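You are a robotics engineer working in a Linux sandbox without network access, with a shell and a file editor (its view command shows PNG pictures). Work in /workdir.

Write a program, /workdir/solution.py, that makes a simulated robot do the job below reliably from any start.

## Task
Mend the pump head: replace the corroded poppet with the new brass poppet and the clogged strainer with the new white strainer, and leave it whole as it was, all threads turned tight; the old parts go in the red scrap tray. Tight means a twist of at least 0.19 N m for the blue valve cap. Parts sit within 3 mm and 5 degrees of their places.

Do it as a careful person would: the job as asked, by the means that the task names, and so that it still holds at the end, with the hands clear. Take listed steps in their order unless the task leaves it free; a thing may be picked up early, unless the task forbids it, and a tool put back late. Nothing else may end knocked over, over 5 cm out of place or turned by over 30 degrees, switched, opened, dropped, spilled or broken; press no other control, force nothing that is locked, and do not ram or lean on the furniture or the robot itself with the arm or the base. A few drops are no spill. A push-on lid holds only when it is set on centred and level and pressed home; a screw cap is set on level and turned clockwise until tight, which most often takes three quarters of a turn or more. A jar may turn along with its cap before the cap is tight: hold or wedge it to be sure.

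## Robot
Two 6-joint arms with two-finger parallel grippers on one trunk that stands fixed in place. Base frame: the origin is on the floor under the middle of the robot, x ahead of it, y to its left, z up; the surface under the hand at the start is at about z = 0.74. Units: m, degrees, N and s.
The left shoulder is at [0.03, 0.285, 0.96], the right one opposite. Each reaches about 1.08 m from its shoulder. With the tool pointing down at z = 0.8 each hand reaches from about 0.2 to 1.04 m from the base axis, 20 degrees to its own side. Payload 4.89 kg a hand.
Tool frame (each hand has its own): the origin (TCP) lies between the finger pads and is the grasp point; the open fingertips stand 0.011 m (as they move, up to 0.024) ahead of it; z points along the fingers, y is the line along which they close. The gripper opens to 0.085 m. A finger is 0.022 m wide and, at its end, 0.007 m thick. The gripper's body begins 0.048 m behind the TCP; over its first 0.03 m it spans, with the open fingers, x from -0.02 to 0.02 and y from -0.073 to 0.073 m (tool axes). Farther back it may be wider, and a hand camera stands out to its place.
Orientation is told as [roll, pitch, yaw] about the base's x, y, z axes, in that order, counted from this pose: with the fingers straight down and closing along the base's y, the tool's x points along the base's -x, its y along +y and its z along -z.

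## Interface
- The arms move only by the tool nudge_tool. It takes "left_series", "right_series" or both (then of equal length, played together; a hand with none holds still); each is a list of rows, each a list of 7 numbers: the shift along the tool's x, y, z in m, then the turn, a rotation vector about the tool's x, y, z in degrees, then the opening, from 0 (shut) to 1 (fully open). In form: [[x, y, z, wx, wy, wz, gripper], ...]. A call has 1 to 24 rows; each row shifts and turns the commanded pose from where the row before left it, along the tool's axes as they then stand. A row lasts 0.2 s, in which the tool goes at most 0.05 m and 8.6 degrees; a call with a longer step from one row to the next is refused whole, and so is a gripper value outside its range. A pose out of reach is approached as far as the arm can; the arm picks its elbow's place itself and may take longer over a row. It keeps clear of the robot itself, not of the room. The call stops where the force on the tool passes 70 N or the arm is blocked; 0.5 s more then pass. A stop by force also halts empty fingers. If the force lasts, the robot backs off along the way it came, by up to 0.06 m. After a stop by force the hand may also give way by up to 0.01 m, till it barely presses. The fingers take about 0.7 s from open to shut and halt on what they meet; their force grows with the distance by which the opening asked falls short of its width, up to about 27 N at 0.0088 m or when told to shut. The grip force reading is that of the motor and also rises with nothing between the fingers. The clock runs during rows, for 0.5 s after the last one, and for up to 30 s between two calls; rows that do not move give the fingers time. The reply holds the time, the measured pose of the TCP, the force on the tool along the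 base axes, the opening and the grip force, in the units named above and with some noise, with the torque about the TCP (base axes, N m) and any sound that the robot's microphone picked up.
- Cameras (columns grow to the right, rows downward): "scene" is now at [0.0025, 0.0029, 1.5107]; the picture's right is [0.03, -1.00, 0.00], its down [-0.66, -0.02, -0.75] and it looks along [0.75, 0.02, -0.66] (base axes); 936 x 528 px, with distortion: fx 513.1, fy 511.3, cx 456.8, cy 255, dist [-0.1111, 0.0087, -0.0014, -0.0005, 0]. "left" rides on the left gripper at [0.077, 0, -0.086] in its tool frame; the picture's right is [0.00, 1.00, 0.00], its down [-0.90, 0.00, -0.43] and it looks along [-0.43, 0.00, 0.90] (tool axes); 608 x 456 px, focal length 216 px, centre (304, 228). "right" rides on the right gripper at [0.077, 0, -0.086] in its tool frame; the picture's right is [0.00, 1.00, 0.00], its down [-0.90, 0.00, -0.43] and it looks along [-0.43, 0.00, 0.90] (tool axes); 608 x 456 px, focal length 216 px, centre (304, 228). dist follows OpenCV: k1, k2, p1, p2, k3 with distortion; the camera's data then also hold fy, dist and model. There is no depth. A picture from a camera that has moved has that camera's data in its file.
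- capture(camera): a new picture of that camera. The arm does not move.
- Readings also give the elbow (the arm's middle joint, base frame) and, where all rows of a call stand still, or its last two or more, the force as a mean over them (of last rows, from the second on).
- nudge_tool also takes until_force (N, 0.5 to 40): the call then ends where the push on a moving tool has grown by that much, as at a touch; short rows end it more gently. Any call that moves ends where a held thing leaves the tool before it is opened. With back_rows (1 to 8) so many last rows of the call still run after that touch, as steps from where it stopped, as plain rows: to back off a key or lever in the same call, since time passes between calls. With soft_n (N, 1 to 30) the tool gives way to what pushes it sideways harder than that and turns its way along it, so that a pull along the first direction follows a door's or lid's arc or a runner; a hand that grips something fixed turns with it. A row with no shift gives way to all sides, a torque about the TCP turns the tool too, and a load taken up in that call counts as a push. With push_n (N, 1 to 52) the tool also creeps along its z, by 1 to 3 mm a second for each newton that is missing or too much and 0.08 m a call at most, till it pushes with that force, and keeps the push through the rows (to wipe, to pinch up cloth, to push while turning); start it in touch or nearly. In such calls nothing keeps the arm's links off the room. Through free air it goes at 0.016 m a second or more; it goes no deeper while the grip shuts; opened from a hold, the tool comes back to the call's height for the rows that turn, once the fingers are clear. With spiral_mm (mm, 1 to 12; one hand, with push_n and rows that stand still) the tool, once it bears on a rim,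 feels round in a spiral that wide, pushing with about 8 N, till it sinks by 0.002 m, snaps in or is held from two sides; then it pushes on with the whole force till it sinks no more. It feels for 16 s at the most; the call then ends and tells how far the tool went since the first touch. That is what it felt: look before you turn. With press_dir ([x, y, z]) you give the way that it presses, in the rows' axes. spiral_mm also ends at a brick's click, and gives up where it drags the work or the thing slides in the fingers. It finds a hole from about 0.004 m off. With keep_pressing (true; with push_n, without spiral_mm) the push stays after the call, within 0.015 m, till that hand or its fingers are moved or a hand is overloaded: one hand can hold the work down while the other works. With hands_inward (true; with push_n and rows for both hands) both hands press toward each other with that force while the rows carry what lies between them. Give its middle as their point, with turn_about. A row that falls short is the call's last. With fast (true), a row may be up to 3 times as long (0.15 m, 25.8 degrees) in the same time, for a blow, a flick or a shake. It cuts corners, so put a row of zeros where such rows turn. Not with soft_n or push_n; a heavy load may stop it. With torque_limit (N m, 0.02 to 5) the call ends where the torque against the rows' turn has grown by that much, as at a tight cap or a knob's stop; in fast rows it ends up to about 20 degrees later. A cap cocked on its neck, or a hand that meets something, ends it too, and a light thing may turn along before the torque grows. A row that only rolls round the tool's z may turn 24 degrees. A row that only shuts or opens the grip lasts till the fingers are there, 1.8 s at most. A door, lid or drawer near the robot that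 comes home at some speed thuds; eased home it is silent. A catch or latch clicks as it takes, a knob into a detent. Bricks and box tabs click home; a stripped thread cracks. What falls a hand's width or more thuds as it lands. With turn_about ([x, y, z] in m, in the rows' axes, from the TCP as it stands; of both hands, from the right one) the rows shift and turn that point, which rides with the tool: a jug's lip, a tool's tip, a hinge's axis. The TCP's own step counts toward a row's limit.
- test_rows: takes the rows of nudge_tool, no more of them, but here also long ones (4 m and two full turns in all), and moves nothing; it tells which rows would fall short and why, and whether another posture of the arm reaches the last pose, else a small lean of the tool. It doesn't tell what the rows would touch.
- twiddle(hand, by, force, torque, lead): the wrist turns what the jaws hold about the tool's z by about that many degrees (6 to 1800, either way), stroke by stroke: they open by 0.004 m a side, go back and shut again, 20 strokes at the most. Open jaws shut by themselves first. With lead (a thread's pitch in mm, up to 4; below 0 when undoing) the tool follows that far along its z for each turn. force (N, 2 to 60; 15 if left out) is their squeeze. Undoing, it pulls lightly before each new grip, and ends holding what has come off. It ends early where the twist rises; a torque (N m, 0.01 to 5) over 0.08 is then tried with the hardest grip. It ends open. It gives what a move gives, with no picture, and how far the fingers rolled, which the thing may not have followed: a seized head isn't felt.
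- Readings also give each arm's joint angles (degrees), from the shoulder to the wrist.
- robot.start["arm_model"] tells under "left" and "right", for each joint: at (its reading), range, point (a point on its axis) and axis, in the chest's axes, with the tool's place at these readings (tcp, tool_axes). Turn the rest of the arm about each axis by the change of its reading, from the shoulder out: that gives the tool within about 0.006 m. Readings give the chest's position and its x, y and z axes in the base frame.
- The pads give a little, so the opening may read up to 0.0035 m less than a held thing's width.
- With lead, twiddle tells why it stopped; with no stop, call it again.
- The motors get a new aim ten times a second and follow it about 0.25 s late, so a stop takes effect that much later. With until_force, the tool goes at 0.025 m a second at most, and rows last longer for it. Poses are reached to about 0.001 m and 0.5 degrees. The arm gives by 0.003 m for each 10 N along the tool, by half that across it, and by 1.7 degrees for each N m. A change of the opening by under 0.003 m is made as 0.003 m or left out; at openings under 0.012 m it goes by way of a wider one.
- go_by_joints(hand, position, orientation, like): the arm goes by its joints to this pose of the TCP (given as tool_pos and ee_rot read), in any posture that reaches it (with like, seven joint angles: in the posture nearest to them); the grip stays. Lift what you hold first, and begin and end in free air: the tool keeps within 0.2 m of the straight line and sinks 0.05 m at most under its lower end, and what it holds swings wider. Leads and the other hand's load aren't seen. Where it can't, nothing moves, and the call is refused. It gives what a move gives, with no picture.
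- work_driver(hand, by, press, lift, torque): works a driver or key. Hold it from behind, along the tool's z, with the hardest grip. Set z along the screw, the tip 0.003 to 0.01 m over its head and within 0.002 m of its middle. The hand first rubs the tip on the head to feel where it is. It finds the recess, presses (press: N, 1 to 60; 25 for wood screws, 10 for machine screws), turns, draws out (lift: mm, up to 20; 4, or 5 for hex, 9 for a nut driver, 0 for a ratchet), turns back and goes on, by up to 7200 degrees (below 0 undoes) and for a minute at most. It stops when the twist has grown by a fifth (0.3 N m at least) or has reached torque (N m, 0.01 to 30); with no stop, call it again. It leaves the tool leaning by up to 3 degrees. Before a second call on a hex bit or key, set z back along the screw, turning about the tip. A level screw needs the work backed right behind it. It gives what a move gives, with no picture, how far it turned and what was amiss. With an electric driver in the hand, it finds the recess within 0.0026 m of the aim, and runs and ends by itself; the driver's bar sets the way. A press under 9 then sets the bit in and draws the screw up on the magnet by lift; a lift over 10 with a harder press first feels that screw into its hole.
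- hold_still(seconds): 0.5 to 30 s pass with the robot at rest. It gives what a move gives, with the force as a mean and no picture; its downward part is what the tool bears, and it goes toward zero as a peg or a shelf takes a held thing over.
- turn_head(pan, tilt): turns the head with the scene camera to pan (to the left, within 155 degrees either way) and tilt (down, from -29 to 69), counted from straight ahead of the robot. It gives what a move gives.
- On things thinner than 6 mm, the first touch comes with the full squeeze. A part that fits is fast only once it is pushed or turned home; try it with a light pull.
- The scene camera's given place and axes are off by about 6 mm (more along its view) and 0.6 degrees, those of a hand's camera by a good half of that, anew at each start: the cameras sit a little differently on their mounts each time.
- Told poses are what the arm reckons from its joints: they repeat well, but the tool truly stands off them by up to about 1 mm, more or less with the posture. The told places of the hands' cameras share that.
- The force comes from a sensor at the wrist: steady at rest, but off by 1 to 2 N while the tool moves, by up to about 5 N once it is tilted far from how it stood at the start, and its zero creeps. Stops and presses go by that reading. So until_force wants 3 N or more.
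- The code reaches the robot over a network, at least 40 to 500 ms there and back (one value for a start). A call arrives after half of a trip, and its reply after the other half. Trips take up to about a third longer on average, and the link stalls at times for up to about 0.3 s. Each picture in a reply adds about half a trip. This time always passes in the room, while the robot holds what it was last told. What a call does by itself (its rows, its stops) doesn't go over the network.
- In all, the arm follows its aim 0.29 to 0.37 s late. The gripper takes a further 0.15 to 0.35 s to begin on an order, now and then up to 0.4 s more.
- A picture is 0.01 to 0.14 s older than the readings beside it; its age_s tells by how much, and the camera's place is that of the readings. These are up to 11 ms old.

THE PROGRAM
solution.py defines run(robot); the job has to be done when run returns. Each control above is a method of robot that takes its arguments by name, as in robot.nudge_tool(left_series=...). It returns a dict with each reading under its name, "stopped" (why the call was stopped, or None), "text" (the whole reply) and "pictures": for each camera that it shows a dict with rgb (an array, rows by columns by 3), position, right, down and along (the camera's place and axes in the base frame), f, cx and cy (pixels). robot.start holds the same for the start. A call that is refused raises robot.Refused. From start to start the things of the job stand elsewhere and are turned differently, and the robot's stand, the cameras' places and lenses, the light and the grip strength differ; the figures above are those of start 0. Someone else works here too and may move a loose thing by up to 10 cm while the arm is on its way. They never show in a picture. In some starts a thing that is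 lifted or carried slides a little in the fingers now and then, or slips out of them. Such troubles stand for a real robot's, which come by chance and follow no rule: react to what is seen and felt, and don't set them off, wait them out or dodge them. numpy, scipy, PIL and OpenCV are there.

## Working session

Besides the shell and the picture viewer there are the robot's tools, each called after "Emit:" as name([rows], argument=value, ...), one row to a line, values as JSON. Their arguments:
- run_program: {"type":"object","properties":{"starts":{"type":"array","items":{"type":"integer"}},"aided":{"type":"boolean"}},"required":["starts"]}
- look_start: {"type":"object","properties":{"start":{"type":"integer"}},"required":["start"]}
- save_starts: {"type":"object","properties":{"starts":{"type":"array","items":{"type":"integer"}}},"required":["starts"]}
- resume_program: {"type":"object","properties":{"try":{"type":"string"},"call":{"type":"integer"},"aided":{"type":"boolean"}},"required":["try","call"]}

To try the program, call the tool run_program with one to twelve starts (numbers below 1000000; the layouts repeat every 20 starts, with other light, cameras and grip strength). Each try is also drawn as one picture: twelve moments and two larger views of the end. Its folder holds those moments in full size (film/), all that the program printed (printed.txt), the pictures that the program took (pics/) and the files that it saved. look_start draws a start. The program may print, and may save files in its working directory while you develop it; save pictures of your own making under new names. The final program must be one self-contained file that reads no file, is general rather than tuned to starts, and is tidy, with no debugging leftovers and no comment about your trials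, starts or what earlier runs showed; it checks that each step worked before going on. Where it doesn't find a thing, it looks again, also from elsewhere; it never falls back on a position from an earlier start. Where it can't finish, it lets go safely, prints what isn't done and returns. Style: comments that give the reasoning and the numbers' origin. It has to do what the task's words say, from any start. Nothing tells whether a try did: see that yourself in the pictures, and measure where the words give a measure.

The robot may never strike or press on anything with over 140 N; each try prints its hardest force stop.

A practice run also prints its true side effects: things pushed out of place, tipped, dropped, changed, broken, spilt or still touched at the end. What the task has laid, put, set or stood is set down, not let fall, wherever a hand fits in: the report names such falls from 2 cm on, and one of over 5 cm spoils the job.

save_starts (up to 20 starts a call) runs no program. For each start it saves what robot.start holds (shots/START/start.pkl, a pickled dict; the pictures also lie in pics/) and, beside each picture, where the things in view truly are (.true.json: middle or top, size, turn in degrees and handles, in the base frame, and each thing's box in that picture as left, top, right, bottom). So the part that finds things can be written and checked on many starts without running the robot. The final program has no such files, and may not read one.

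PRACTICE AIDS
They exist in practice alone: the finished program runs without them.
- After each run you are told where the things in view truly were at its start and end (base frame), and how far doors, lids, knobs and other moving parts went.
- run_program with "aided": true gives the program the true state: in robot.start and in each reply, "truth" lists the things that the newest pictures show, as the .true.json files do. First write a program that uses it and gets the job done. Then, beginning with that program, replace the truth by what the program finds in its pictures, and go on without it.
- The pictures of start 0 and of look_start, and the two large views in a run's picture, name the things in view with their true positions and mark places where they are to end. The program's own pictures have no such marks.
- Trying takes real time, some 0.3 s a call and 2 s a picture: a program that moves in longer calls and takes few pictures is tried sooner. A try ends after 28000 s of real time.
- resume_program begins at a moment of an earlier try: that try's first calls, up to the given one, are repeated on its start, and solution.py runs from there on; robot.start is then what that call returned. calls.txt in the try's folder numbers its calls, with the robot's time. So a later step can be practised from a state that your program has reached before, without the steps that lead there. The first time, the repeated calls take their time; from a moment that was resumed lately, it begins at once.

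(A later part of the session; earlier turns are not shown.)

```bash
cd /workdir; sed -n 480,1100p dev/sol.py
```

```text
            return None
        return self.measured()[0][2]

    def settle(self, pos):
        """Correct the hand's place by its readings, to the half millimetre that the arm allows."""
        for _ in range(3):
            error = pos - self.measured()[0]
            error[abs(error) < 0.00055] = 0
            if not error.any():
                break
            self.go([(self.pos + error, self.rot)])
        self.pos = pos

    def grip(self, gap):
        self.gap = max(0.0, gap)
        self.play([(self.pos, self.rot)])

    def roll_to(self, yaw, pitch=0.0, step=22, **options):
        """Turn about the upright tool's axis, following a right-hand thread of this pitch."""
        by = yaw - yaw_lean(self.rot)[0]
        count = 1 + int(abs(by) / step)
        poses = [(self.pos + UP * pitch * angle / 360,
                  self.rot @ Rotation.from_euler('z', -angle, degrees=True).as_matrix())
                 for angle in by * np.arange(1, count + 1) / count]
        return self.play(poses + poses[-1:], **options)


# ---------------------------------------------------------------- the job

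class Job:
    def __init__(self, robot):
        self.robot = robot
        self.arms = [Arm(robot, 'right'), Arm(robot, 'left')]
        self.main = None        # the arm that works on the pump
        self.well = None        # the middle of the floor of the pump's well
        self.cap_touch = None   # the TCP's height when the shut fingers touch the tight cap
        self.mirages = {}       # for each thing, where it seemed to be but a closer look found nothing

        # Tints are those of the parts' colours, with spreads that cover shade and shine.  The
        # parts are held near their tops, so that the fingertips stay above the pump's neck.
        strainer = [(0.0197, 0.0005, 0.047)]
        poppet = [(0.0115, 0, 0.009), (0.0058, 0.011, 0.04)]    # lying, its thin end droops by 10
        self.cap = Part('valve cap', [(0.0283, 0.006, 0.049)], (-0.42, 0.16, 0.22, 0.12), 0.5,
                        width=0.0575, hold=0.036, seat=NECK)
        self.old_strainer = Part('clogged strainer', strainer, (0.25, -0.3, 0.2, 0.14), 0.5,
                                 width=0.04, hold=0.04, seat=0)
        self.new_strainer = Part('white strainer', strainer, (0, 0, 0.1, 0.1), 0.75,
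                                 width=0.04, hold=0.04, seat=0)
        self.spring = Spring('spring', [(0.0092, 0.001, 0.032)], (0, 0, 0.1, 0.1), 0.68,
                             width=0.019, hold=0.031, seat=0.01)
        self.old_poppet = Part('corroded poppet', poppet, (-0.25, -0.2, 0.15, 0.12), 0.4,
                               width=0.012, hold=0.04, seat=0, lying=100)
        self.new_poppet = Part('brass poppet', poppet, (0.17, -0.55, 0.14, 0.28), 0.4,
                               width=0.012, hold=0.04, seat=0, lying=100)
        self.parts = [self.cap, self.old_strainer, self.spring, self.old_poppet,
                      self.new_poppet, self.new_strainer]
        for part in self.parts[:4]:
            part.place = 'pump'

        # The tray is 0.12 by 0.17 by 0.035 and stands in the way with its four walls.  The
        # leaflet is a tent 0.193 deep, 0.42 wide and 0.265 high, taken as three steps.
        self.tray = Fixture('scrap tray', grid([-0.059, 0.059], [-0.084, 0.084], [0.035])[[0, 1, 3, 2]],
                            (0.9, 0, 0.45, 0.15),
                            [(x, 0, 0.035, 0.004, 0.085) for x in (-0.056, 0.056)]
                            + [(0, y, 0.035, 0.06, 0.004) for y in (-0.081, 0.081)], 0.3)
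        self.leaflet = Fixture('leaflet', [(-0.095, -0.21, 0), (-0.095, 0.21, 0), (0, 0.21, 0.265), (0, -0.21, 0.265)],
                               (0, 0, 0.2, 0.2),
                               [(0, 0, 0.088 * n, 0.032 * (4 - n), 0.21) for n in (1, 2, 3)], 0.5)

    # ------------------------------------------------------------ keeping clear

    def stack_top(self):
        inside = [part.seat + part.height for part in self.parts if part.place == 'pump']
        return self.well[2] + max([NECK] + inside)

    def blocks(self, without=None):
        """All that stands on the bench, as far as it is known."""
        x, y = self.well[:2]
        blocks = [(x, y, 0, 0, 0, 0.032, self.stack_top()),         # neck
                  (x, y, 0, 0, 0, 0.043, BENCH + 0.075),            # body
                  (x, y, 0, 0.033, 0.092, 0, BENCH + 0.075),        # flanges
                  (x, y, 0, 0.058, 0.102, 0, BENCH + 0.012)]        # plate
        loose = [part for part in self.parts if part.place in ('bench', 'tray') and part is not without]
        for thing in loose + [self.tray, self.leaflet]:
            if thing.pose is not None:
                blocks += thing.blocks()
        return np.array(blocks)

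    def travel(self, arm, pos, rot, gap=None):
        """Go there as low as the things on the way allow, so that nothing can fall far."""
        for other in self.arms:
            if other is not arm:
                self.park(other)
        self.cross(arm, pos, rot, arm.gap if gap is None else gap)

    def cross(self, arm, pos, rot, gap):
        blocks = np.vstack([self.blocks(), (0, 0, 0, 2, 2, 0, BENCH)])
        start, end = np.array(yaw_lean(arm.rot)), np.array(yaw_lean(rot))
        count = 1 + int(max(np.linalg.norm(pos - arm.pos) / 0.025, np.linalg.norm(end - start) / 7))
        points = np.linspace(arm.pos, pos, count + 1)
        rots = [tool_axes(*angles) for angles in np.linspace(start, end, count + 1)]
        floors = np.zeros(count + 1)
        for i, (point, axes) in enumerate(zip(points, rots)):
            for _ in range(80):
                balls = np.vstack([arm.balls(point, axes, width) for width in (gap, arm.gap)])
                if arm.load:    # it may hang lower than it was gripped
                    balls = np.vstack([balls, arm.load_points(point - UP * 0.01, axes)])
                if room(balls, blocks) < MARGIN:
                    point[2] = floors[i] = point[2] + 0.003
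                elif arm.spare(point, axes) < 0 and 0 < i < count:
                    point += 0.004 * unit((arm.base - point) * [1, 1, 0])
                else:
                    break
        # Rise a step before an obstacle and sink a step after it.
        points[:, 2] = [max(point[2], *floors[max(0, i - 1):i + 2]) for i, point in enumerate(points)]
        arm.gap = gap
        way = list(zip(points, rots))[0 if floors[:2].any() else 1:]
        if floors[-2] and not floors[-1]:
            way.append((pos, rot))
        if not arm.go(way, 0.045) and np.linalg.norm(arm.pos - pos) > 0.02:
            raise Stuck(f'the {arm.name} arm was held up on its way')

    def park(self, arm):
        """Out of the other arm's and the head camera's way, in front of the bench."""
        home = np.array([0.5, 0.42 * arm.side, 1.0])
        if np.linalg.norm(arm.pos - home) > 0.01:
            if self.well is None:   # nothing is known yet, but the hands begin above everything
                arm.go([(home, tool_axes())])
            else:
                self.cross(arm, home, tool_axes(), arm.gap)

    # ------------------------------------------------------------ looking

    def head_views(self):
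        for arm in self.arms:
            self.park(arm)
        for pan in (None, 20, -20):
            if pan is not None:
                self.robot.turn_head(pan=pan, tilt=42)
            yield View(self.robot.capture(camera='scene')['pictures']['scene'])

    def view_over(self, point, yaw=0.0):
        """A look at the bench from 0.2 m over this point, or as near to it as a hand gets."""
        pos, rot = np.array([point[0], point[1], BENCH + 0.2]), tool_axes(yaw)
        arm = max(self.arms, key=lambda arm: arm.spare(pos, rot))
        while arm.spare(pos + UP * 0.02, rot) < 0.005:
            pos += 0.01 * unit((arm.base - pos) * [1, 1, 0])
        self.travel(arm, pos, rot, FULL)
        return arm.look()

    def views(self, last):
        """Pictures from ever more places, beginning where the thing was last."""
        if last is not None:
            for yaw in (0, 70, -70):
                yield self.view_over(last, yaw)
        yield from itertools.islice(self.head_views(), 1)
        for x, y in grid([0.02, -0.14], [0.45, 0.2, -0.2, -0.45]):
            yield self.view_over(self.well + [x, y, 0])

    def spot(self, thing, view, centre, reach):
        """Look for a thing near centre and note where it is.  False if it isn't seen."""
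        points = thing.around(centre, reach)
        offset = abs(points - self.well)
        points = points[(offset[:, 0] > 0.045) | (offset[:, 1] > 0.097)]    # not inside the pump
        for place in self.mirages.get(thing, []):
            points = points[apart(points, place) > 0.02]
        score, pose = thing.find(view, points)
        if score < thing.enough:
            return False
        thing.pose = pose
        if thing is not self.tray:
            thing.place = 'tray' if self.in_tray(pose) else 'bench'
        return True

    def search(self, thing):
        """Find a thing anywhere on the bench, which ends 0.25 m in front of the pump."""
        for view in self.views(thing.pose):
            if self.spot(thing, view, self.well, (0.25, 0.6)):
                return
        raise Stuck(f'the {thing.name} is nowhere to be seen')

    def in_tray(self, point):
        if self.tray.pose is None:
            return False
        offset = point[:3] - self.tray.pose[:3]
        return abs(offset @ heading(self.tray.pose[3])) < 0.053 and abs(offset @ heading(self.tray.pose[3] + 90)) < 0.078

    def find_cameras(self):
        for arm in self.arms:
            self.park(arm)
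            # Three backgrounds, as something dark behind a fingertip may spoil one picture.
            fits = []
            for yaw in (25, -25, 0):
                arm.roll_to(yaw)
                fits.append(camera_place(arm.picture()))
            if max(score for score, _ in fits) < 0.7:
                raise Stuck(f'the {arm.name} camera does not show the fingertips')
            arm.camera = np.median([place for _, place in fits], 0)

    def find_pump(self):
        """The pump is found by its cap, the tray and the leaflet by the way."""
        cap, on_pump = self.cap, UP * (PUMP_TALL - self.cap.height)
        for view in self.head_views():
            score, pose = cap.find(view, cap.around((0.82, 0), (0.2, 0.4)) + on_pump, [(0, 0)])
            if score > 0.7:
                break
        else:
            raise Stuck('the pump is nowhere to be seen')
        self.well = np.array([pose[0], pose[1], BENCH + PUMP_TALL - WELL])
        score, pose = self.leaflet.find(view, self.leaflet.around(self.well + [0.3, 0, 0], (0.2, 0.45)))
        if score > self.leaflet.enough:
            self.leaflet.pose = pose
        for thing in (self.tray, self.new_poppet, self.new_strainer):
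            self.spot(thing, view, self.well, (0.25, 0.6))

        # The head camera is good to 2 cm only.  A hand looks from well above, then from close by
        # and from three sides, so that what is left of its camera's error cancels.
        close = self.well + UP * (WELL + 0.03)
        self.main = arm = max(self.arms, key=lambda arm: arm.spare(close, tool_axes()) - 0.01 * arm.side)
        fixes = []
        for offset, yaw, reach in (((-0.06, 0, 0.065), 0, 0.06), ((0, 0, 0), -120, 0.012),
                                   ((0, 0, 0), 120, 0.012), ((0, 0, 0), 0, 0.012)):
            self.travel(arm, self.well + UP * (WELL + 0.03) + offset, tool_axes(yaw), FULL)
            view = arm.look()
            score, pose = cap.find(view, cap.around(self.well, reach) + on_pump, [(0, 0)])
            if score < cap.enough:
                raise Stuck('the cap is not where the head camera saw it')
            if not any(offset):
                fixes.append((pose[:3], arm.rot))
            else:
                self.well[:2] = pose[:2]
        self.well[:2] = np.mean([pos for pos, _ in fixes], 0)[:2]
        arm.camera = arm.camera - np.mean([(pos - self.well) @ rot for pos, rot in fixes], 0) * [1, 1, 0]

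        self.cap_touch = self.feel_top(self.well[2] + WELL)
        if self.cap_touch is None:
            raise Stuck('the cap is not at the height where it was seen')
        self.well[2] = self.cap_touch - tip_reach(0) - WELL

    def feel_top(self, top):
        """The TCP's height when the shut fingers touch the pump's topmost part, expected at top."""
        arm = self.main
        above = np.array([*self.well[:2], top + tip_reach(0) + 0.016])
        self.travel(arm, above, tool_axes())
        arm.grip(0)
        arm.settle(above)
        height = arm.feel_down(above[2] - 0.024)
        arm.rise(above[2] - arm.pos[2])
        return height

    # ------------------------------------------------------------ taking

    def grip_point(self, part, rot):
        """Where the TCP goes to take a part off the bench."""
        foot, axis = part.ends(part.pose)
        if not part.pose[4]:
            return foot + UP * part.hold
        # Lying: across the middle of its last cylinder, with the fingertips just off the bench.
        middle = foot + axis * np.mean(part.cylinders[-1][1:])
        lowest = part.pose[2] + 0.001 - tip_reach(part.width) * rot[2, 2] + 0.011 * abs(rot[2, 0])
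        return middle + rot[:, 2] * max(lowest - middle[2], 0.005) / rot[2, 2]

    @staticmethod
    def upright_lean(axis):
        """The lean at which a part with this axis (tool frame) stands; None if it is too much.

        Near the bench the camera limits the lean to 26 one way, the gripper's body to 78 the other.
        """
        lean = np.degrees(np.arctan2(-axis[0], -axis[2]))
        return lean if -78 < lean < 27 else None

    def best_grasp(self, part, wanted):
        """The (arm, rot) to take a part off the bench with; the wanted arm and no lean if possible."""
        blocks, axis = self.blocks(part), part.ends(part.pose)[1]
        if part.pose[4]:
            yaws = np.clip(wrap(part.pose[3] + np.array([0, 180])), -150, 179)
            angles = grid(yaws, [26, 12, 0, -12, -26])
        else:
            angles = grid(np.arange(-135, 136, 15), [0, 8, 14, 20, 26, -12, -24])
        options = []
        for arm, (yaw, lean) in itertools.product(self.arms, angles):
            rot = tool_axes(yaw, lean)
            pos = self.grip_point(part, rot)
            gap = room(arm.balls(pos, rot, part.gap), blocks)
            if gap < 0.003 or min(arm.spare(pos, rot), arm.spare(pos + UP * (HOVER + 0.01), rot)) < 0.003:
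                continue
            # A cost of 100 is one more set-down on the way.
            stands_at = self.upright_lean(axis @ rot)
            cost = 0.1 * abs(yaw) + abs(lean) + 1500 * max(0, 0.02 - gap)
            cost += 200 if stands_at is None else 100 if arm is not wanted or abs(stands_at) > 1 else 0
            options.append((cost, arm, rot))
        if not options:
            raise Stuck(f'no hand can get at the {part.name}')
< truncated lines 294-303 >
...med = part.pose
        arm.go([(pos + UP * (HOVER - 0.015), rot)])
        arm.settle(pos + UP * (HOVER - 0.015))
        if arm.go([(pos, rot)], 0.008, until_force=6) and self.still_there(part, arm, 0.006):
            part.pose = aimed       # seen from above, clear of the fingers and their shadow
            if self.close_on(part, arm, *part.ends(aimed)):
                arm.rise(0.04)
                return arm
        arm.rise(pos[2] + HOVER - arm.pos[2])
        return None

    def still_there(self, part, arm, within):
        """Look at the part again.  False, and its place is put right, if it isn't as noted."""
        before = part.pose
        if not self.spot(part, arm.look(), before, 0.13):       # someone may move it by 0.1
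            self.mirages.setdefault(part, []).append(before)
            part.place = None
            return False
        turned = abs(wrap(part.pose[3] - before[3])) if before[4] else 0
        return apart(part.pose, before) < within and part.pose[4] == before[4] and turned < 15

    def close_on(self, part, arm, foot, axis):
        """Grip the part at full force, which takes 9 mm more than its width.  False if it's missed."""
        arm.grip(part.width - 0.009 if part.width > 0.02 else 0)
        if abs(arm.read('opening') - part.width) > 0.003:
            arm.grip(part.gap)
            return False
        pos, rot = arm.measured()[0], arm.rot
        # The pads have centred it between them.
        arm.load, arm.load_foot = part, (foot - pos) @ rot * [1, 0, 1]
        arm.load_axis = unit(axis @ rot * [1, 0, 1])
        part.place = 'hand'
        self.mirages.pop(part, None)
        return True

    def over_pump(self, height, gap, yaw=0.0):
        """Bring the open fingers down round the pump's axis, the TCP to this height."""
        arm = self.main
        above = np.array([*self.well[:2], self.stack_top() + 0.038])
        self.travel(arm, above, tool_axes(yaw), gap)
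        arm.settle(above)
        return arm.rise(height - above[2], 0.008, until_force=6)

    def take_from_pump(self, part):
        """The arm that now holds the part; None if the part is not in its seat."""
        arm, foot = self.main, self.well + UP * part.seat
        if not (self.over_pump(foot[2] + part.hold, part.gap) and self.close_on(part, arm, foot, UP)):
            arm.rise(0.04)
            part.place, part.pose = None, np.array([*self.well[:2], BENCH, 0, 0])
            return None
        if not self.lift_out():
            raise Stuck(f'the {part.name} does not come out of the pump')
        return arm

    def lift_out(self):
        """Draw the held part clear of the pump, without forcing it."""
        arm = self.main
        foot = arm.pos + arm.rot @ arm.load_foot
        return arm.rise(self.stack_top() + MARGIN + 0.01 - foot[2], 0.005, until_force=12)

    # ------------------------------------------------------------ putting down

    def best_landing(self, arm, points, angles, cost):
        """The (pos, rot) that puts the load on one of the points most cheaply; None if none can.

        cost takes the point and the room round the load, and may give None to rule it out.
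        """
        blocks, options = self.blocks(), []
        for yaw, lean in angles:
            rot = tool_axes(yaw, lean)
            hanging = arm.load_points(np.zeros(3), rot)[:, :3]
            under = np.array([*hanging[:, :2].mean(0), hanging[:, 2].min()])
            for point in points:
                pos = point - under
                if min(arm.spare(pos, rot), arm.spare(pos + UP * HOVER, rot)) < 0.005:
                    continue
                price = cost(point, room(arm.load_points(pos, rot), blocks))
                gap = -1 if price is None else room(arm.balls(pos, rot, arm.load.gap), blocks)
                if gap > 0.004:
                    options.append((price + 0.0005 * abs(yaw) + 5 * max(0, 0.015 - gap), pos, rot))
        return min(options, key=lambda option: option[0])[1:] if options else None

    def bench_landing(self, arm, next_arm, toward):
        """A free place near the pump, where next_arm can take the load upright from above."""
        lean = self.upright_lean(arm.load_axis)
        if lean is None:    # it stays lying, with its top toward the robot, as the next grasp needs it
            angles = [(0 if arm.load_axis[0] > 0 else 179, yaw_lean(arm.rot)[1])]
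        else:
            angles = [(yaw, lean) for yaw in ((0,) if lean > -30 else (-60, -30, 30, 60))]

        def cost(point, free):
            if free < 0.04 or next_arm.spare(point + UP * 0.12, tool_axes()) < 0.01:
                return None
            return apart(point, toward) - 2 * min(free, 0.07) + 0.5 * max(0, self.well[0] - 0.1 - point[0])

        # No nearer than 0.08 m to the bench's front edge.
        points = grid(self.well[0] + np.arange(-0.17, 0.05, 0.02), self.well[1] + np.arange(-0.4, 0.41, 0.02), [BENCH])
        landing = self.best_landing(arm, points, angles, cost)
        if landing is None:
            raise Stuck(f'there is no room to put the {arm.load.name} down')
        return landing

    def tray_landing(self, arm):
        """The roomiest place on the tray's floor, 4 mm above the bench."""
        points = Fixture.placed(grid([-0.015, 0, 0.015], np.arange(-0.045, 0.046, 0.015), [0.004]), self.tray.pose[None])[0]
        ends = Fixture.placed(grid([0], [-0.035, 0.035], [0]), self.tray.pose[None])[0]
        angles = [(self.tray.pose[3] + turn, yaw_lean(arm.rot)[1]) for turn in (0, -90, 90)]
        return self.best_landing(arm, points, angles, lambda point, free:
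                                 None if free < 0.008 else apart(ends, point).min() - min(free, 0.02))

    def set_down(self, arm, choose):
        """Put the load down where choose says, once a look from above shows nothing has changed."""
        part = arm.load
        for _ in range(3):
            landing = choose()
            if landing is None:
                return False
            pos, rot = landing
            self.travel(arm, pos + UP * HOVER, rot)
            view, moved = arm.look(), False
            for thing in [self.tray] + [other for other in self.parts if other.place == 'bench']:
                before = thing.pose
                if apart(before, pos) < 0.2 and self.spot(thing, view, before, 0.13):
                    moved |= apart(thing.pose, before) > 0.008
            if not moved:
                break
        arm.go([(pos + UP * SLIDE, rot)], 0.01, until_force=TOUCH)
        if arm.feel_down(pos[2] - 0.012) is None:
            raise Stuck(f'nothing bears the {part.name} where the bench should be')
        foot = arm.pos + arm.rot @ arm.load_foot
        self.release(arm)
        part.place, part.pose = None, np.array([*foot[:2], BENCH, 0, 0])
        self.spot(part, arm.look(), foot, 0.13)
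        return True

    @staticmethod
    def release(arm):
        """Open, and draw the fingers back along themselves until they are above any part."""
        gap, arm.load = arm.load.gap, None
        arm.grip(gap)
        back = -0.03 * arm.rot[:, 2] if abs(yaw_lean(arm.rot)[1]) > 30 else 0
        arm.go([(arm.pos + back, arm.rot), (arm.pos + back + UP * 0.05, arm.rot)], 0.02)

    def insert(self, aside):
        """Lower the held part into its seat.  False, with the part lifted out, if it won't go home.

        It is not let go before it is home: on the rim of the seat, 6 mm higher, it would topple.
        """
        arm, rot = self.main, tool_axes()
        part = arm.load
        home = self.well + UP * part.seat - rot @ arm.load_foot
        above = home + [aside, 0, self.stack_top() + MARGIN + 0.012 - self.well[2] - part.seat]
        self.travel(arm, above, rot)
        arm.settle(above)
        height = arm.feel_down(home[2] - 0.008)
        if height is not None and 0.0015 < height - home[2] < 0.012:
            arm.send(np.zeros((3, 6)), spiral_mm=4, push_n=8)
            height = arm.pos[2]
        if height is None or height - home[2] > 0.003:
            if not self.lift_out():
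                raise Stuck(f'the {part.name} is jammed in the pump')
            return False
        self.release(arm)
        part.place = 'pump'
        return True

    # ------------------------------------------------------------ steps

    def carry(self, part, goal):
        """Bring a part to the 'bench', the 'tray' or the 'pump', by way of the bench if need be.

        Setting it down and taking it anew serves to pass it to the other arm, to stand it up, and
        to get it square in the fingers again after it has slid.
        """
        misses = itertools.cycle((0, 0.002, -0.002))    # the camera is least sure of its x
        for _ in range(14):
            if part.place is None:
                self.search(part)
            if part.place == goal and (goal != 'pump' or self.seated(part)):
                return
            if part.place is None:
                continue
            toward = self.tray.pose if goal == 'tray' else self.well
            last = self.main
            if goal == 'tray':
                last = max(self.arms, key=lambda arm: arm.spare(toward[:3], tool_axes()))
            try:
                arm = self.take_from_pump(part) if part.place == 'pump' else self.take_from_bench(part, last)
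                if arm is None:
                    continue
                upright = arm.load_axis[2] < -0.999
                if goal == 'pump' and arm is last and upright and self.insert(next(misses)):
                    continue
                if goal == 'tray' and self.set_down(arm, lambda: self.tray_landing(arm)):
                    continue
                self.set_down(arm, lambda: self.bench_landing(arm, last, toward))
            except Slipped:
                self.note_slip(part)
        raise Stuck(f'the {part.name} could not be brought to the {goal}')

    def note_slip(self, part):
        print(f'The {part.name} slipped out of the fingers.')
        arm = next(arm for arm in self.arms if arm.load)
        arm.load = None
        part.place, part.pose = None, np.array([*arm.pos[:2], BENCH, 0, 0])
        self.robot.hold_still(seconds=3)        # till it has stopped rolling
        arm.rise(0.03)

    def seated(self, part):
        """Feel whether the part's top is where it belongs, to 1.5 mm: half of what is allowed."""
        top = self.well[2] + part.seat + part.height
        height = self.feel_top(top)
        return height is not None and abs(height - tip_reach(0) - top) < 0.0015

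    def stroke(self, start, end, **options):
        """Grip the cap at one yaw, turn it to another and open again.  False if it was stopped."""
        arm = self.main
        arm.roll_to(start)
        arm.settle(self.well + UP * (WELL - 0.01))
        arm.grip(0)
        if abs(arm.read('opening') - self.cap.width) > 0.004:
            raise Stuck('the cap is not between the fingers')
        whole = arm.roll_to(end, PITCH, 12, **options)
        arm.grip(self.cap.gap)
        return whole

    def unscrew(self):
        """Turn the cap back until it stands loose on the neck, three pitches above tight."""
        for strokes in (4, 2, 2):       # four strokes are a little over three turns
            if not self.over_pump(self.well[2] + WELL - 0.01, self.cap.gap):
                break
            for _ in range(strokes):
                self.stroke(*STROKE, torque_limit=1.5)
            self.main.rise(0.04)
            if self.seated(self.cap):
                return
        raise Stuck('the cap does not unscrew')

    def screw(self):
        """Run the loose cap down and tighten it.  False if it doesn't end tight and as low as it was."""
        arm = self.main
        if not self.over_pump(self.well[2] + WELL - 0.01, self.cap.gap):
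            return False
        # It runs with under 0.1 N m.  The thread may take up to a turn to catch.
        tight = False
        if not all(self.stroke(*STROKE[::-1], torque_limit=0.12) for _ in range(6)):
            # The twist then grows by some 0.02 N m a degree: go on in small steps, from a new grip.
            arm.roll_to(30)
            arm.settle(self.well + UP * (WELL - 0.01))
            zero = arm.read('torque')[2]
            arm.grip(0)
            twists = []
            for yaw in np.arange(28.5, -45, -1.5):
                arm.roll_to(yaw)
                twists.append(arm.read('torque')[2] - zero)
                tight = min(twists[-2:]) > TIGHT - 0.04 and twists[-1] > TIGHT
                if tight or twists[-1] > 2 * TIGHT:
                    break
            arm.grip(self.cap.gap)
        arm.rise(0.04)
        height = self.feel_top(self.well[2] + WELL)
        return tight and height is not None and abs(height - self.cap_touch) < 0.0012

    def close_pump(self):
        for _ in range(3):
            self.carry(self.cap, 'pump')
            if self.screw():
                return
            self.unscrew()
            self.carry(self.cap, 'bench')
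        raise Stuck('the cap does not screw down tight')

    def survey(self):
        self.find_cameras()
        self.find_pump()
        # Nothing is taken apart before all that is needed has been seen from close by.
        for thing in (self.tray, self.new_poppet, self.new_strainer):
            self.search(thing)

    def open_pump(self):
        self.unscrew()
        self.carry(self.cap, 'bench')

    def check_scrap(self):
        for part in (self.old_strainer, self.old_poppet):
            self.search(self.tray)
            self.search(part)
            self.carry(part, 'tray')

    def steps(self):
        return [('find the pump and the parts', self.survey),
                ('take off the cap', self.open_pump),
                ('scrap the clogged strainer', lambda: self.carry(self.old_strainer, 'tray')),
                ('take out the spring', lambda: self.carry(self.spring, 'bench')),
                ('scrap the corroded poppet', lambda: self.carry(self.old_poppet, 'tray')),
                ('fit the brass poppet', lambda: self.carry(self.new_poppet, 'pump')),
                ('refit the spring', lambda: self.carry(self.spring, 'pump')),
                ('fit the white strainer', lambda: self.carry(self.new_strainer, 'pump')),
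                ('screw the cap tight', self.close_pump),
                ('see that the old parts are in the tray', self.check_scrap)]

    def withdraw(self):
        """Leave the hands empty and clear; what one still holds is lowered until it is borne."""
        for arm in self.arms:
            if arm.load:
                arm.feel_down(BENCH + 0.02)
                self.release(arm)
            elif arm.pos[2] < 0.95:
                arm.grip(max(arm.gap, arm.read('opening') + 0.01))
                arm.rise(0.04)
        for arm in self.arms:
            self.park(arm)


def run(robot):
    job = Job(robot)
    steps = job.steps()
    try:
        while steps:
```

```bash
cd /workdir; kill -- -$(cat /tmp/bash_jobs.1000/05ee422b7a9a/pid); cat dev/off.py dev/u1.py dev/data.py; cat dev/proto.py | head -120
```

```text
# offline helpers around the real solution
from data import *
import sol,os,time
from sol import *
class Fake:
    start=pickle.load(open('/workdir/shots/0/start.pkl','rb'))
def job(pump=None):
    j=Job(Fake)
    if pump is not None: j.well=np.array([pump[0],pump[1],0.852])
    return j
J=job()
PART={'blue valve cap':'cap','white strainer':'new_strainer','clogged strainer':'old_strainer','valve spring':'spring','brass poppet':'new_poppet','corroded poppet':'old_poppet'}
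def pic(e): return dict(e['pic'],rgb=rgb(e))
_M=pickle.load(open('mounts2.pkl','rb')) if os.path.exists('mounts2.pkl') else {}
def mount(S,cam):
    k=(S[0]['run'],cam)
    if k not in _M:
        V=[e for e in S if e['cam']==cam and e['opening']>0.084][:7]
        _M[k]=np.median([camera_place(pic(e))[1] for e in V],0); pickle.dump(_M,open('mounts2.pkl','wb'))
    return _M[k]
def view(S,e):
    if e['cam']=='scene': return View(pic(e))
    p,R=e['pose']; return View(pic(e),p+R@mount(S,e['cam']),CAMERA_AXES@R.T)
def foot(t): return np.array([*t['centre'][:2],t['foot_top_z'][0]])
np.set_printoptions(precision=2,suppress=True,linewidth=200)
from off import *
for r in RUNS:
    S=shots(r); pump=foot(truth(S[4],'blue valve cap')); j=job(pump)
    o=f'{r[-8:]}'
    for e in S[1:3]:
        sc,m=camera_place(pic(e)); o+=f" {e['cam']} {sc:.2f} {(m-mount(S,e['cam']))*1000}"
    v=view(S,S[0]); t0=time.time()
    sc,p=j.cap.find(v,j.cap.around((0.82,0),(0.2,0.4))+UP*0.116,[(0,0)]); o+=f' | cap {sc:.2f} {(p[:2]-pump[:2])*1000}'
    L=eval([x for x in open(r+'/printed.txt') if x.startswith('leaflet')][0][8:])
    sc,p=j.leaflet.find(v,j.leaflet.around(j.well+[0.3,0,0],(0.2,0.45))); o+=f" leaf {sc:.2f} {(p[:2]-L['centre'][:2])*1000} {p[3]-L['yaw']-90:.0f} t{time.time()-t0:.1f}"
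    print(o); o='     '
    for vv in(v,view(S,S[3])):
      for th,f in((j.tray,pump+[0.03,-0.27,0]),(j.new_poppet,foot(truth(S[0],'brass poppet'))),(j.new_strainer,foot(truth(S[0],'white strainer')))):
        t0=time.time(); sc,p=th.find(vv,th.around(j.well,(0.25,0.6))); o+=f' | {th.name[:5]} {sc:.2f} {np.round((p[:2]-f[:2])*1000)} {p[3]:.0f} {p[4]:.0f} t{time.time()-t0:.1f}'
    print(o)
import pickle,glob,cv2,numpy as np
def shots(run):
    out=[]
    for e in pickle.load(open(run+'/log.pkl','rb')):
        if e['kind']=='shot':
            e['run']=run; e['i']=len(out); out.append(e)
    return out
def rgb(e): return cv2.imdecode(np.frombuffer(e['pic']['rgb'],np.uint8),1)[:,:,::-1].copy()
def truth(e,name):
    for t in e['truth']:
        if t['name']==name and 'centre' in t: return t
RUNS=sorted(glob.glob('/workdir/runs/00[89]_*'))
def sheet(ims,cols,path,labels=None):
    h=max(i.shape[0] for i in ims); w=max(i.shape[1] for i in ims)
    W=np.zeros((h*((len(ims)+cols-1)//cols),w*cols,3),np.uint8)
    for k,i in enumerate(ims):
        i=np.ascontiguousarray(i)
        if labels: cv2.putText(i,str(labels[k]),(2,11),0,0.38,(255,255,0),1,cv2.LINE_AA)
        W[(k//cols)*h:(k//cols)*h+i.shape[0],(k%cols)*w:(k%cols)*w+i.shape[1]]=i
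    cv2.imwrite(path,W[:,:,::-1])
import numpy as np, cv2, pickle, time
from scipy.spatial.transform import Rotation as Rot
BENCH=0.74; UP=np.array([0,0,1.]); FULL=0.085
DOWN=np.diag([-1.,1,-1])
def tool_axes(yaw=0.,lean=0.): return Rot.from_euler('yz',[-lean,yaw],degrees=True).as_matrix()@DOWN
def ori(rpy): return Rot.from_euler('xyz',rpy,degrees=True).as_matrix()@DOWN
class Lost(Exception): pass
class Part:
    def __init__(s,name,radius,height,width,hold,seat):
        s.name,s.radius,s.height,s.width,s.hold,s.seat=name,radius,height,width,hold,seat
        s.foot=None; s.in_pump=False
LOG=[]
class Arm:
    def __init__(s,robot,name):
        s.robot,s.name=robot,name; s.reply=robot.start
        s.pos,s.rot=s.measured(); s.gap=FULL; s.load=None
        s.base=np.array(robot.start['arm_model'][name]['point'][0])+robot.start['chest position']
        s.side=1 if name=='left' else -1
    def read(s,k): return s.reply[s.name+'_'+k]
    def measured(s): return np.array(s.read('tool_pos')),ori(s.read('ee_rot'))
    def spare(s,pos,rot):
        w=pos-0.242*rot[:,2]-s.base; r=np.hypot(w[0],w[1])
        a=np.arctan2(w[1],w[0])+s.side*np.arcsin(min(1,0.134/r))
        out=np.array([np.cos(a),np.sin(a),0]); n=np.cross(UP,out)
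        ax=np.cross(rot[:,2],n); ax/=np.linalg.norm(ax)
        w1=w-0.1*ax
        return 0.817-np.hypot(w1@out,w1[2])
    def go(s,way,step=0.04,rest=0,**kw):
        poses=[(s.pos,s.rot)]
        for p,R in way:
            p0,R0=poses[-1]; rv=Rot.from_matrix(R0.T@R).as_rotvec()
            n=max(1,int(np.ceil(max(np.linalg.norm(p-p0)/step,np.degrees(np.linalg.norm(rv))/8))))
            poses+=[(p0+(p-p0)*i/n,R0@Rot.from_rotvec(rv*i/n).as_matrix()) for i in range(1,n+1)]
        poses+=poses[-1:]*rest
        return s.play(poses,**kw)
    def play(s,poses,**kw):
        for i in range(0,len(poses)-1,24):
            part=poses[i:i+25]
            rows=[[*map(float,Ra.T@(pb-pa)),*map(float,Rot.from_matrix(Ra.T@Rb).as_rotvec(degrees=True)),s.gap/FULL] for (pa,Ra),(pb,Rb) in zip(part,part[1:])]
            s.reply=s.robot.nudge_tool(**{s.name+'_series':rows},**kw)
            s.pos,s.rot=part[-1]
            ex=[l for l in s.reply['text'].split('\n') if not l.startswith(('left_','right_','chest','head','t:')) and 'joints allow' not in l]
            LOG.append(dict(kind='move',hand=s.name,cmd=(s.pos,s.rot),kw=kw,reply={k:v for k,v in s.reply.items() if k not in('pictures','text')},ex=ex))
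            print(f"  {s.reply['t']:.1f} {s.name} cmd {np.round(s.pos,4)} got {s.read('tool_pos')} {s.read('ee_rot')} F {s.read('contact_force')} Tz {s.read('torque')[2]} op {s.read('opening')} {s.read('grasp_force')}",[e[:110] for e in ex] or '')
            short='out of reach' in s.reply['text']
            if s.reply['stopped'] or short:
                s.pos,s.rot=s.measured()
            if s.load and abs(s.read('opening')-s.load.width)>0.004:
                raise Lost
            if s.reply['stopped'] or short: return False
        return True
    def settle(s,pos):
        for i in range(3):
            err=pos-s.measured()[0]; err[np.abs(err)<0.00055]=0
            if not err.any(): break
            s.go([(s.pos+err,s.rot)],rest=1)
    def grip(s,gap):
        s.gap=max(0.,min(FULL,gap)); s.play([(s.pos,s.rot)]*2)
    def turn(s,deg,rise=0.,step=22,**kw):
        n=int(np.ceil(abs(deg)/step))
        return s.play([(s.pos+UP*rise*i/n,s.rot@Rot.from_euler('z',deg*i/n,degrees=True).as_matrix()) for i in range(n+1)],**kw)
    def yaw(s): return np.degrees(np.arctan2(-s.rot[0,1],s.rot[1,1]))
    def balls(s,gap,load=None):
        g=gap/2
        b=[(0,0,-0.075,0.03),(0,0,-0.11,0.042),(0,0,-0.15,0.042),(0,0,-0.2,0.05),(0,0,-0.25,0.06),(0.077,0,-0.095,0.03)]
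        for k in(-1,1): b+=[(0,k*(g+0.002),0.012,0.012),(0,k*(g+0.01),-0.015,0.017),(0,k*(g+0.06)/2,-0.04,0.02),(0,k*0.053,-0.065,0.022)]
        if load: b+=[(0,0,load.hold-load.radius*0.6,load.radius*1.15)]
        return np.array(b)
class Job:
    def __init__(s,robot):
        s.robot=robot; s.arms=[Arm(robot,'left'),Arm(robot,'right')]; s.T={}
        s.cap=Part('blue valve cap',0.029,0.049,0.0575,0.036,0.862)
        s.olds=Part('clogged strainer',0.02,0.047,0.04,0.040,0.852); s.news=Part('white strainer',0.02,0.047,0.04,0.040,0.852)
        s.spring=Part('valve spring',0.0097,0.032,0.019,0.031,0.862)
        s.oldp=Part('corroded poppet',0.0115,0.04,0.012,0.040,0.852); s.newp=Part('brass poppet',0.0115,0.04,0.012,0.040,0.852)
        s.parts=[s.cap,s.olds,s.news,s.spring,s.oldp,s.newp]
        s.truth(robot.start)
    def truth(s,r):
        for t in r['truth']:
            if 'top' in t: s.tray=np.array(t['top'])
            else:
                o=s.T.get(t['name']); s.T[t['name']]=t
    def shot(s,cam,tag,part=None):
        r=s.robot.capture(camera=cam); s.truth(r)
        arm=[a for a in s.arms if a.name==cam]
        p=dict(r['pictures'][cam]); p['rgb']=cv2.imencode('.png',p['rgb'][:,:,::-1])[1].tobytes()
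        LOG.append(dict(kind='shot',cam=cam,tag=tag,part=part and part.name,pic=p,truth=r['truth'],pose=arm[0].measured() if arm else None,opening=arm[0].read('opening') if arm else None))
        if part:
            t=s.T.get(part.name); vis=any(x['name']==part.name for x in r['truth'])
            rel=np.round((arm[0].measured()[1].T@(np.array(t['centre'])-arm[0].measured()[0]))*1000,1) if arm and t else None
            print('SHOT',cam,tag,part.name,'vis',vis,t and (t['centre'],'tilt',t['tilt'],'yaw',t['yaw']),'rel',rel)
    def obstacles(s,skip=None):
        x,y=s.pump
        top=max([0.862]+[p.seat+p.height for p in s.parts if p.in_pump and p is not skip])
        ob=[(x,y,0,0,0.032,top),(x,y,0,0,0.043,0.815),(x,y,0.033,0.092,0,0.815),(x,y,0.058,0.102,0,0.752),(*s.tray[:2],0.06,0.085,0,0.775)]
        ob+=[(*p.foot[:2],0,0,p.radius,p.foot[2]+p.height) for p in s.parts if p is not skip and p.foot is not None and not p.in_pump]
        return np.array(ob)
    def room(s,balls,pos,rot,ob):
        c=pos+balls[:,:3]@rot.T
        d=np.maximum(np.abs(c[:,None,:2]-ob[:,:2])-ob[:,2:4],0)
        side=np.maximum(np.linalg.norm(d,axis=2)-ob[:,4],0)
        return (np.hypot(side,np.maximum(c[:,2:]-ob[:,5],0))-balls[:,3:]).min()
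    def travel(s,arm,pos,rot,gap=None):
        if gap is not None: arm.gap=gap
        ob=s.obstacles(arm.load); balls=arm.balls(arm.gap,arm.load)
        rv=Rot.from_matrix(arm.rot.T@rot).as_rotvec()
        n=max(1,int(np.ceil(max(np.linalg.norm(pos-arm.pos)/0.03,np.degrees(np.linalg.norm(rv))/7.5))))
        P=[arm.pos+(pos-arm.pos)*i/n for i in range(n+1)]; Rs=[arm.rot@Rot.from_rotvec(rv*i/n).as_matrix() for i in range(n+1)]
        need=[]
        for p,R in zip(P,Rs):
            z=p[2]
            while s.room(balls,np.array([p[0],p[1],z]),R,ob)<0.012: z+=0.004
            need.append(z if z>p[2] else 0)
        way=[(np.array([*P[i][:2],max(P[i][2],*need[max(0,i-1):i+2])]),Rs[i]) for i in range(n+1)]
        way=[w for w in way if np.linalg.norm(w[0]-arm.pos)>1e-6 or w is way[-1]]
        if np.linalg.norm(way[-1][0]-pos)>1e-6: way.append((pos,rot))
        return arm.go(way,step=0.045,rest=1)
    def use(s,arm):
        for a in s.arms:
            if a is not arm: s.park(a)
```

```bash
cd /workdir; sed -n 768,790p dev/sol.py; echo ......; tail -22 dev/sol.py; wc dev/sol.py; cat /tmp/bash_jobs.1000/05ee422b7a9a/stdout; sed -n 120,260p dev/proto.py
```

```text
            cost = 0.1 * abs(yaw) + abs(lean) + 1500 * max(0, 0.02 - gap)
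            cost += 200 if stands_at is None else 100 if arm is not wanted or abs(stands_at) > 1 else 0
            options.append((cost, arm, rot))
        if not options:
            raise Stuck(f'no hand can get at the {part.name}')
        return min(options, key=lambda option: option[0])[1:]

    def take_from_bench(self, part, wanted):
        """The arm that now holds the part; None if the part was not where it was thought to be."""
        arm, rot = self.best_grasp(part, wanted)
        self.travel(arm, self.grip_point(part, rot) + UP * HOVER, rot, part.gap)
        if not self.still_there(part, arm, 0.012):
            return None
        pos = self.grip_point(part, rot)
        aimed = part.pose
        arm.go([(pos + UP * (HOVER - 0.015), rot)])
        arm.settle(pos + UP * (HOVER - 0.015))
        if arm.go([(pos, rot)], 0.008, until_force=6) and self.still_there(part, arm, 0.006):
            part.pose = aimed       # seen from above, clear of the fingers and their shadow
            if self.close_on(part, arm, *part.ends(aimed)):
                arm.rise(0.04)
                return arm
        arm.rise(pos[2] + HOVER - arm.pos[2])
......
                arm.feel_down(BENCH + 0.02)
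                self.release(arm)
            elif arm.pos[2] < 0.95:
                arm.grip(max(arm.gap, arm.read('opening') + 0.01))
                arm.rise(0.04)
        for arm in self.arms:
            self.park(arm)


def run(robot):
    job = Job(robot)
    steps = job.steps()
    try:
        while steps:
            steps[0][1]()
            print(f'Done: {steps.pop(0)[0]}.')
    except (Stuck, robot.Refused) as trouble:
        print(f'Stopped: {trouble}.  Not done: {"; ".join(name for name, _ in steps)}.')
    try:
        job.withdraw()
    except (Stuck, Slipped, robot.Refused) as trouble:
        print(f'The hands could not be drawn back: {trouble}.')
 1108  6726 53902 dev/sol.py
            if a is not arm: s.park(a)
    def park(s,a):
        home=np.array([0.5,a.side*0.42,1.0])
        if np.linalg.norm(a.pos-home)>0.01: s.travel(a,home,tool_axes())
    def grasps(s,part,foot,arms,skip_tray=False):
        ob=s.obstacles(part); out=[]
        if skip_tray: ob=np.delete(ob,4,0)
        for arm in arms:
            balls=arm.balls(min(FULL,part.width+0.024))
            for lean in (0,8,14,20,26):
                for yaw in range(-90,91,15):
                    R=tool_axes(yaw,lean); p=foot+UP*part.hold
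                    if min(arm.spare(p,R),arm.spare(p+UP*0.07,R))<0.003: continue
                    room=s.room(balls,p,R,ob)
                    if room<0.003: continue
                    out.append((lean*2+abs(yaw)*0.1+max(0,0.02-room)*1500,arm,yaw,lean))
        return sorted(out,key=lambda g:g[0])
    def spot(s,part,arm,lean,other,near):
        best=None; ob=s.obstacles(part)
        for x in np.arange(-0.17,0.05,0.02)+s.pump[0]:
            for y in np.arange(-0.4,0.41,0.02)+s.pump[1]:
                p=np.array([x,y,BENCH+part.hold])
                if min(a.spare(p+UP*0.08,R) for a,R in((arm,tool_axes(0,lean)),(other,tool_axes())))<0.01: continue
                free=s.room(np.array([[0,0,0,part.radius]]),np.array([x,y,BENCH]),np.eye(3),ob)
                room=s.room(arm.balls(FULL),p,tool_axes(0,lean),ob)
                if free<0.04 or room<0.015: continue
                cost=np.hypot(x-near[0],y-near[1])-2*min(free,0.07)+0.5*max(0,s.pump[0]-0.1-x)
                if best is None or cost<best[0]: best=(cost,np.array([x,y,BENCH]))
        return best[1]
    def where(s,part):
        t=s.T[part.name]
        if t['tilt']>5: raise RuntimeError(f'{part.name} is tilted {t}')
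        return np.array([*t['centre'][:2],t['foot_top_z'][0]])
    def pick(s,part,arm,R):
        s.use(arm); gap=min(FULL,part.width+0.024)
        if part.in_pump:
            p=np.array([*s.pump,part.seat+part.hold])
            s.travel(arm,p+UP*0.04,R,gap); arm.settle(p+UP*0.04); s.shot(arm.name,'hover_pump',part)
        else:
            for i in range(3):
                p=part.foot+UP*part.hold
                s.travel(arm,p+UP*0.06,R,gap); s.shot(arm.name,'hover',part)
                f=s.where(part); d=np.linalg.norm(f-part.foot); part.foot=f
                if d>0.01: print('MOVED',part.name,d); return False
                break
            p=part.foot+UP*part.hold
            arm.go([(p+UP*0.04,R)],rest=1); arm.settle(p+UP*0.04)
        arm.go([(arm.pos-UP*0.04,R)],step=0.01,rest=1,until_force=6); s.shot(arm.name,'around',part)
        if not part.in_pump:
            f=s.where(part); d=np.linalg.norm(f-part.foot); part.foot=f
            if d>0.005:
                print('MOVED LATE',part.name,d); arm.go([(arm.pos+UP*0.06,R)]); return False
        arm.grip(part.width-0.009 if part.width>0.02 else 0); s.shot(arm.name,'gripped',part)
        if abs(arm.read('opening')-part.width)>0.004:
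            print('MISSED',part.name); arm.grip(gap); arm.go([(arm.pos+UP*0.06,R)]); return False
        s.lift(part,arm); return True
    def lift(s,part,arm):
        arm.load=part; was=part.in_pump; part.in_pump=False
        up=s.obstacles(part)[0,5]+0.012+part.hold-arm.pos[2] if was else 0.05
        part.foot=None
        arm.go([(arm.pos+UP*up,arm.rot)],step=0.015,rest=1); s.shot(arm.name,'lifted',part)
    def put(s,part,arm,foot,R,pump=False):
        p=foot+UP*part.hold
        up=s.obstacles(part)[0,5]+0.012-foot[2] if pump else 0.05
        s.travel(arm,p+UP*up,R)
        if pump: arm.settle(p+UP*up)
        s.shot(arm.name,'over_pump' if pump else 'over',part)
        if not pump and up>0.02: arm.go([(p+UP*0.02,R)],step=0.015,until_force=5)
        arm.go([(np.array([*arm.pos[:2],p[2]-0.01]),R)],step=0.003,until_force=4)
        print('TOUCH',part.name,round(arm.measured()[0][2]-p[2],4)); s.shot(arm.name,'down',part)
        if part is s.cap and pump: part.in_pump=True; return
        arm.load=None; arm.grip(min(FULL,part.width+0.024)); 
        arm.go([(arm.pos+UP*0.05,arm.rot)],step=0.02,rest=1); s.shot(arm.name,'left_pump' if pump else 'left',part)
        part.in_pump=pump; part.foot=s.where(part)
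    def carry(s,part,goal,held=False):
        A=s.main; B=[a for a in s.arms if a is not A][0]
        for attempt in range(7):
            print('CARRY',part.name,goal,attempt)
            arm=A
            try:
                if not part.in_pump and not held:
                    s.shot('scene','survey',part); part.foot=s.where(part)
                src=np.array([*s.pump,0]) if part.in_pump or held else part.foot
                tray=s.tray+[0,-0.035 if part is s.olds else 0.03,0]
                last=A if goal!='tray' else s.arms[1]
                if part.in_pump or held: arm,yaw,lean=A,0,0
                else:
                    g=s.grasps(part,part.foot,s.arms)
                    good=[x for x in g if x[1] is last and x[3]==0]
                    _,arm,yaw,lean=(good or g)[0]
                print('GRASP',arm.name,yaw,lean)
                if held: held=False; s.lift(part,arm)
                elif not s.pick(part,arm,tool_axes(yaw,lean)): continue
                if arm is not last or lean or goal=='bench':
                    s.put(part,arm,s.spot(part,arm,lean,last,(s.tray if goal=='tray' else s.pump)),tool_axes(0,lean))
                    if goal=='bench': return
                elif goal=='tray':
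                    s.put(part,arm,tray,tool_axes()); return
                else:
                    s.put(part,arm,np.array([*s.pump,part.seat]),tool_axes(),True); return
            except Lost:
                print('LOST',part.name,arm.reply['text']); arm.load=None; part.foot=None
                s.shot(arm.name,'lost',part); s.robot.hold_still(seconds=2); s.shot(arm.name,'lost',part)
                arm.grip(FULL); arm.go([(arm.pos+UP*0.05,arm.rot)]); s.shot(arm.name,'lost',part)
                for a in s.arms: s.park(a)
                s.shot('scene','lost',part)
                t=s.T[part.name]
                if np.hypot(*(np.array(t['centre'][:2])-s.pump))<0.005 and t['tilt']<5:
                    part.in_pump=True
                    if goal=='pump': return
        raise RuntimeError('gave up')
    def run(s):
        s.pump=np.array(s.T['blue valve cap']['centre'][:2])
        for a in s.arms: s.tray=np.array([0.87,s.pump[1]-0.27,0.744])
        for p in(s.cap,s.olds,s.spring,s.oldp): p.in_pump=True
        s.cap.seat=0.856
        for p in(s.news,s.newp): p.foot=s.where(p)
        s.main=A=s.arms[0] if s.pump[1]>0.01 else s.arms[1]
        for a in s.arms: s.park(a)
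        s.shot('scene','survey')
        for a in s.arms:
            s.shot(a.name,'home')
        c=np.array([*s.pump,0])
        for d,yaw in(((-0.06,0,1.0),0),((0,0,0.935),0),((0,0,0.935),75),((0,0,0.935),150),((0,0,0.935),-75),((0,0,0.935),-140)):
            if abs(A.yaw()-yaw)>100: A.turn(A.yaw())
            s.travel(A,c+d,tool_axes(yaw)); s.shot(A.name,'calib',s.cap)
        start=-140 
        A.settle(c+[0,0,0.935]); A.go([(A.pos+UP*(0.892-0.935),A.rot)],step=0.01,until_force=6)
        for k in range(4):
            A.grip(0); A.turn(-290,0.002*290/360 if k<3 else 0.001,torque_limit=1.5); s.shot(A.name,'unscrew',s.cap)
            if k<3: A.grip(0.075); A.turn(290)
        s.cap.seat=0.862
        A.grip(0.075); A.turn(150); A.go([(np.array([*A.pos[:2],0.898]),A.rot)],rest=1); s.shot(A.name,'around',s.cap); A.grip(0); s.shot(A.name,'gripped',s.cap)
        s.carry(s.cap,'bench',True)
        s.carry(s.olds,'tray'); s.carry(s.spring,'bench'); s.carry(s.oldp,'tray')
        s.use(A); s.travel(A,c+[0,0,0.9],tool_axes(),FULL); s.shot(A.name,'empty')
        s.carry(s.newp,'pump'); s.carry(s.spring,'pump'); s.carry(s.news,'pump'); s.carry(s.cap,'pump')
        A.load=None; total=0
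        A.grip(0.075); s.shot(A.name,'cap_on',s.cap); A.turn(-150+A.yaw())
        for k in range(6):
            y0=A.yaw(); A.grip(0)
```

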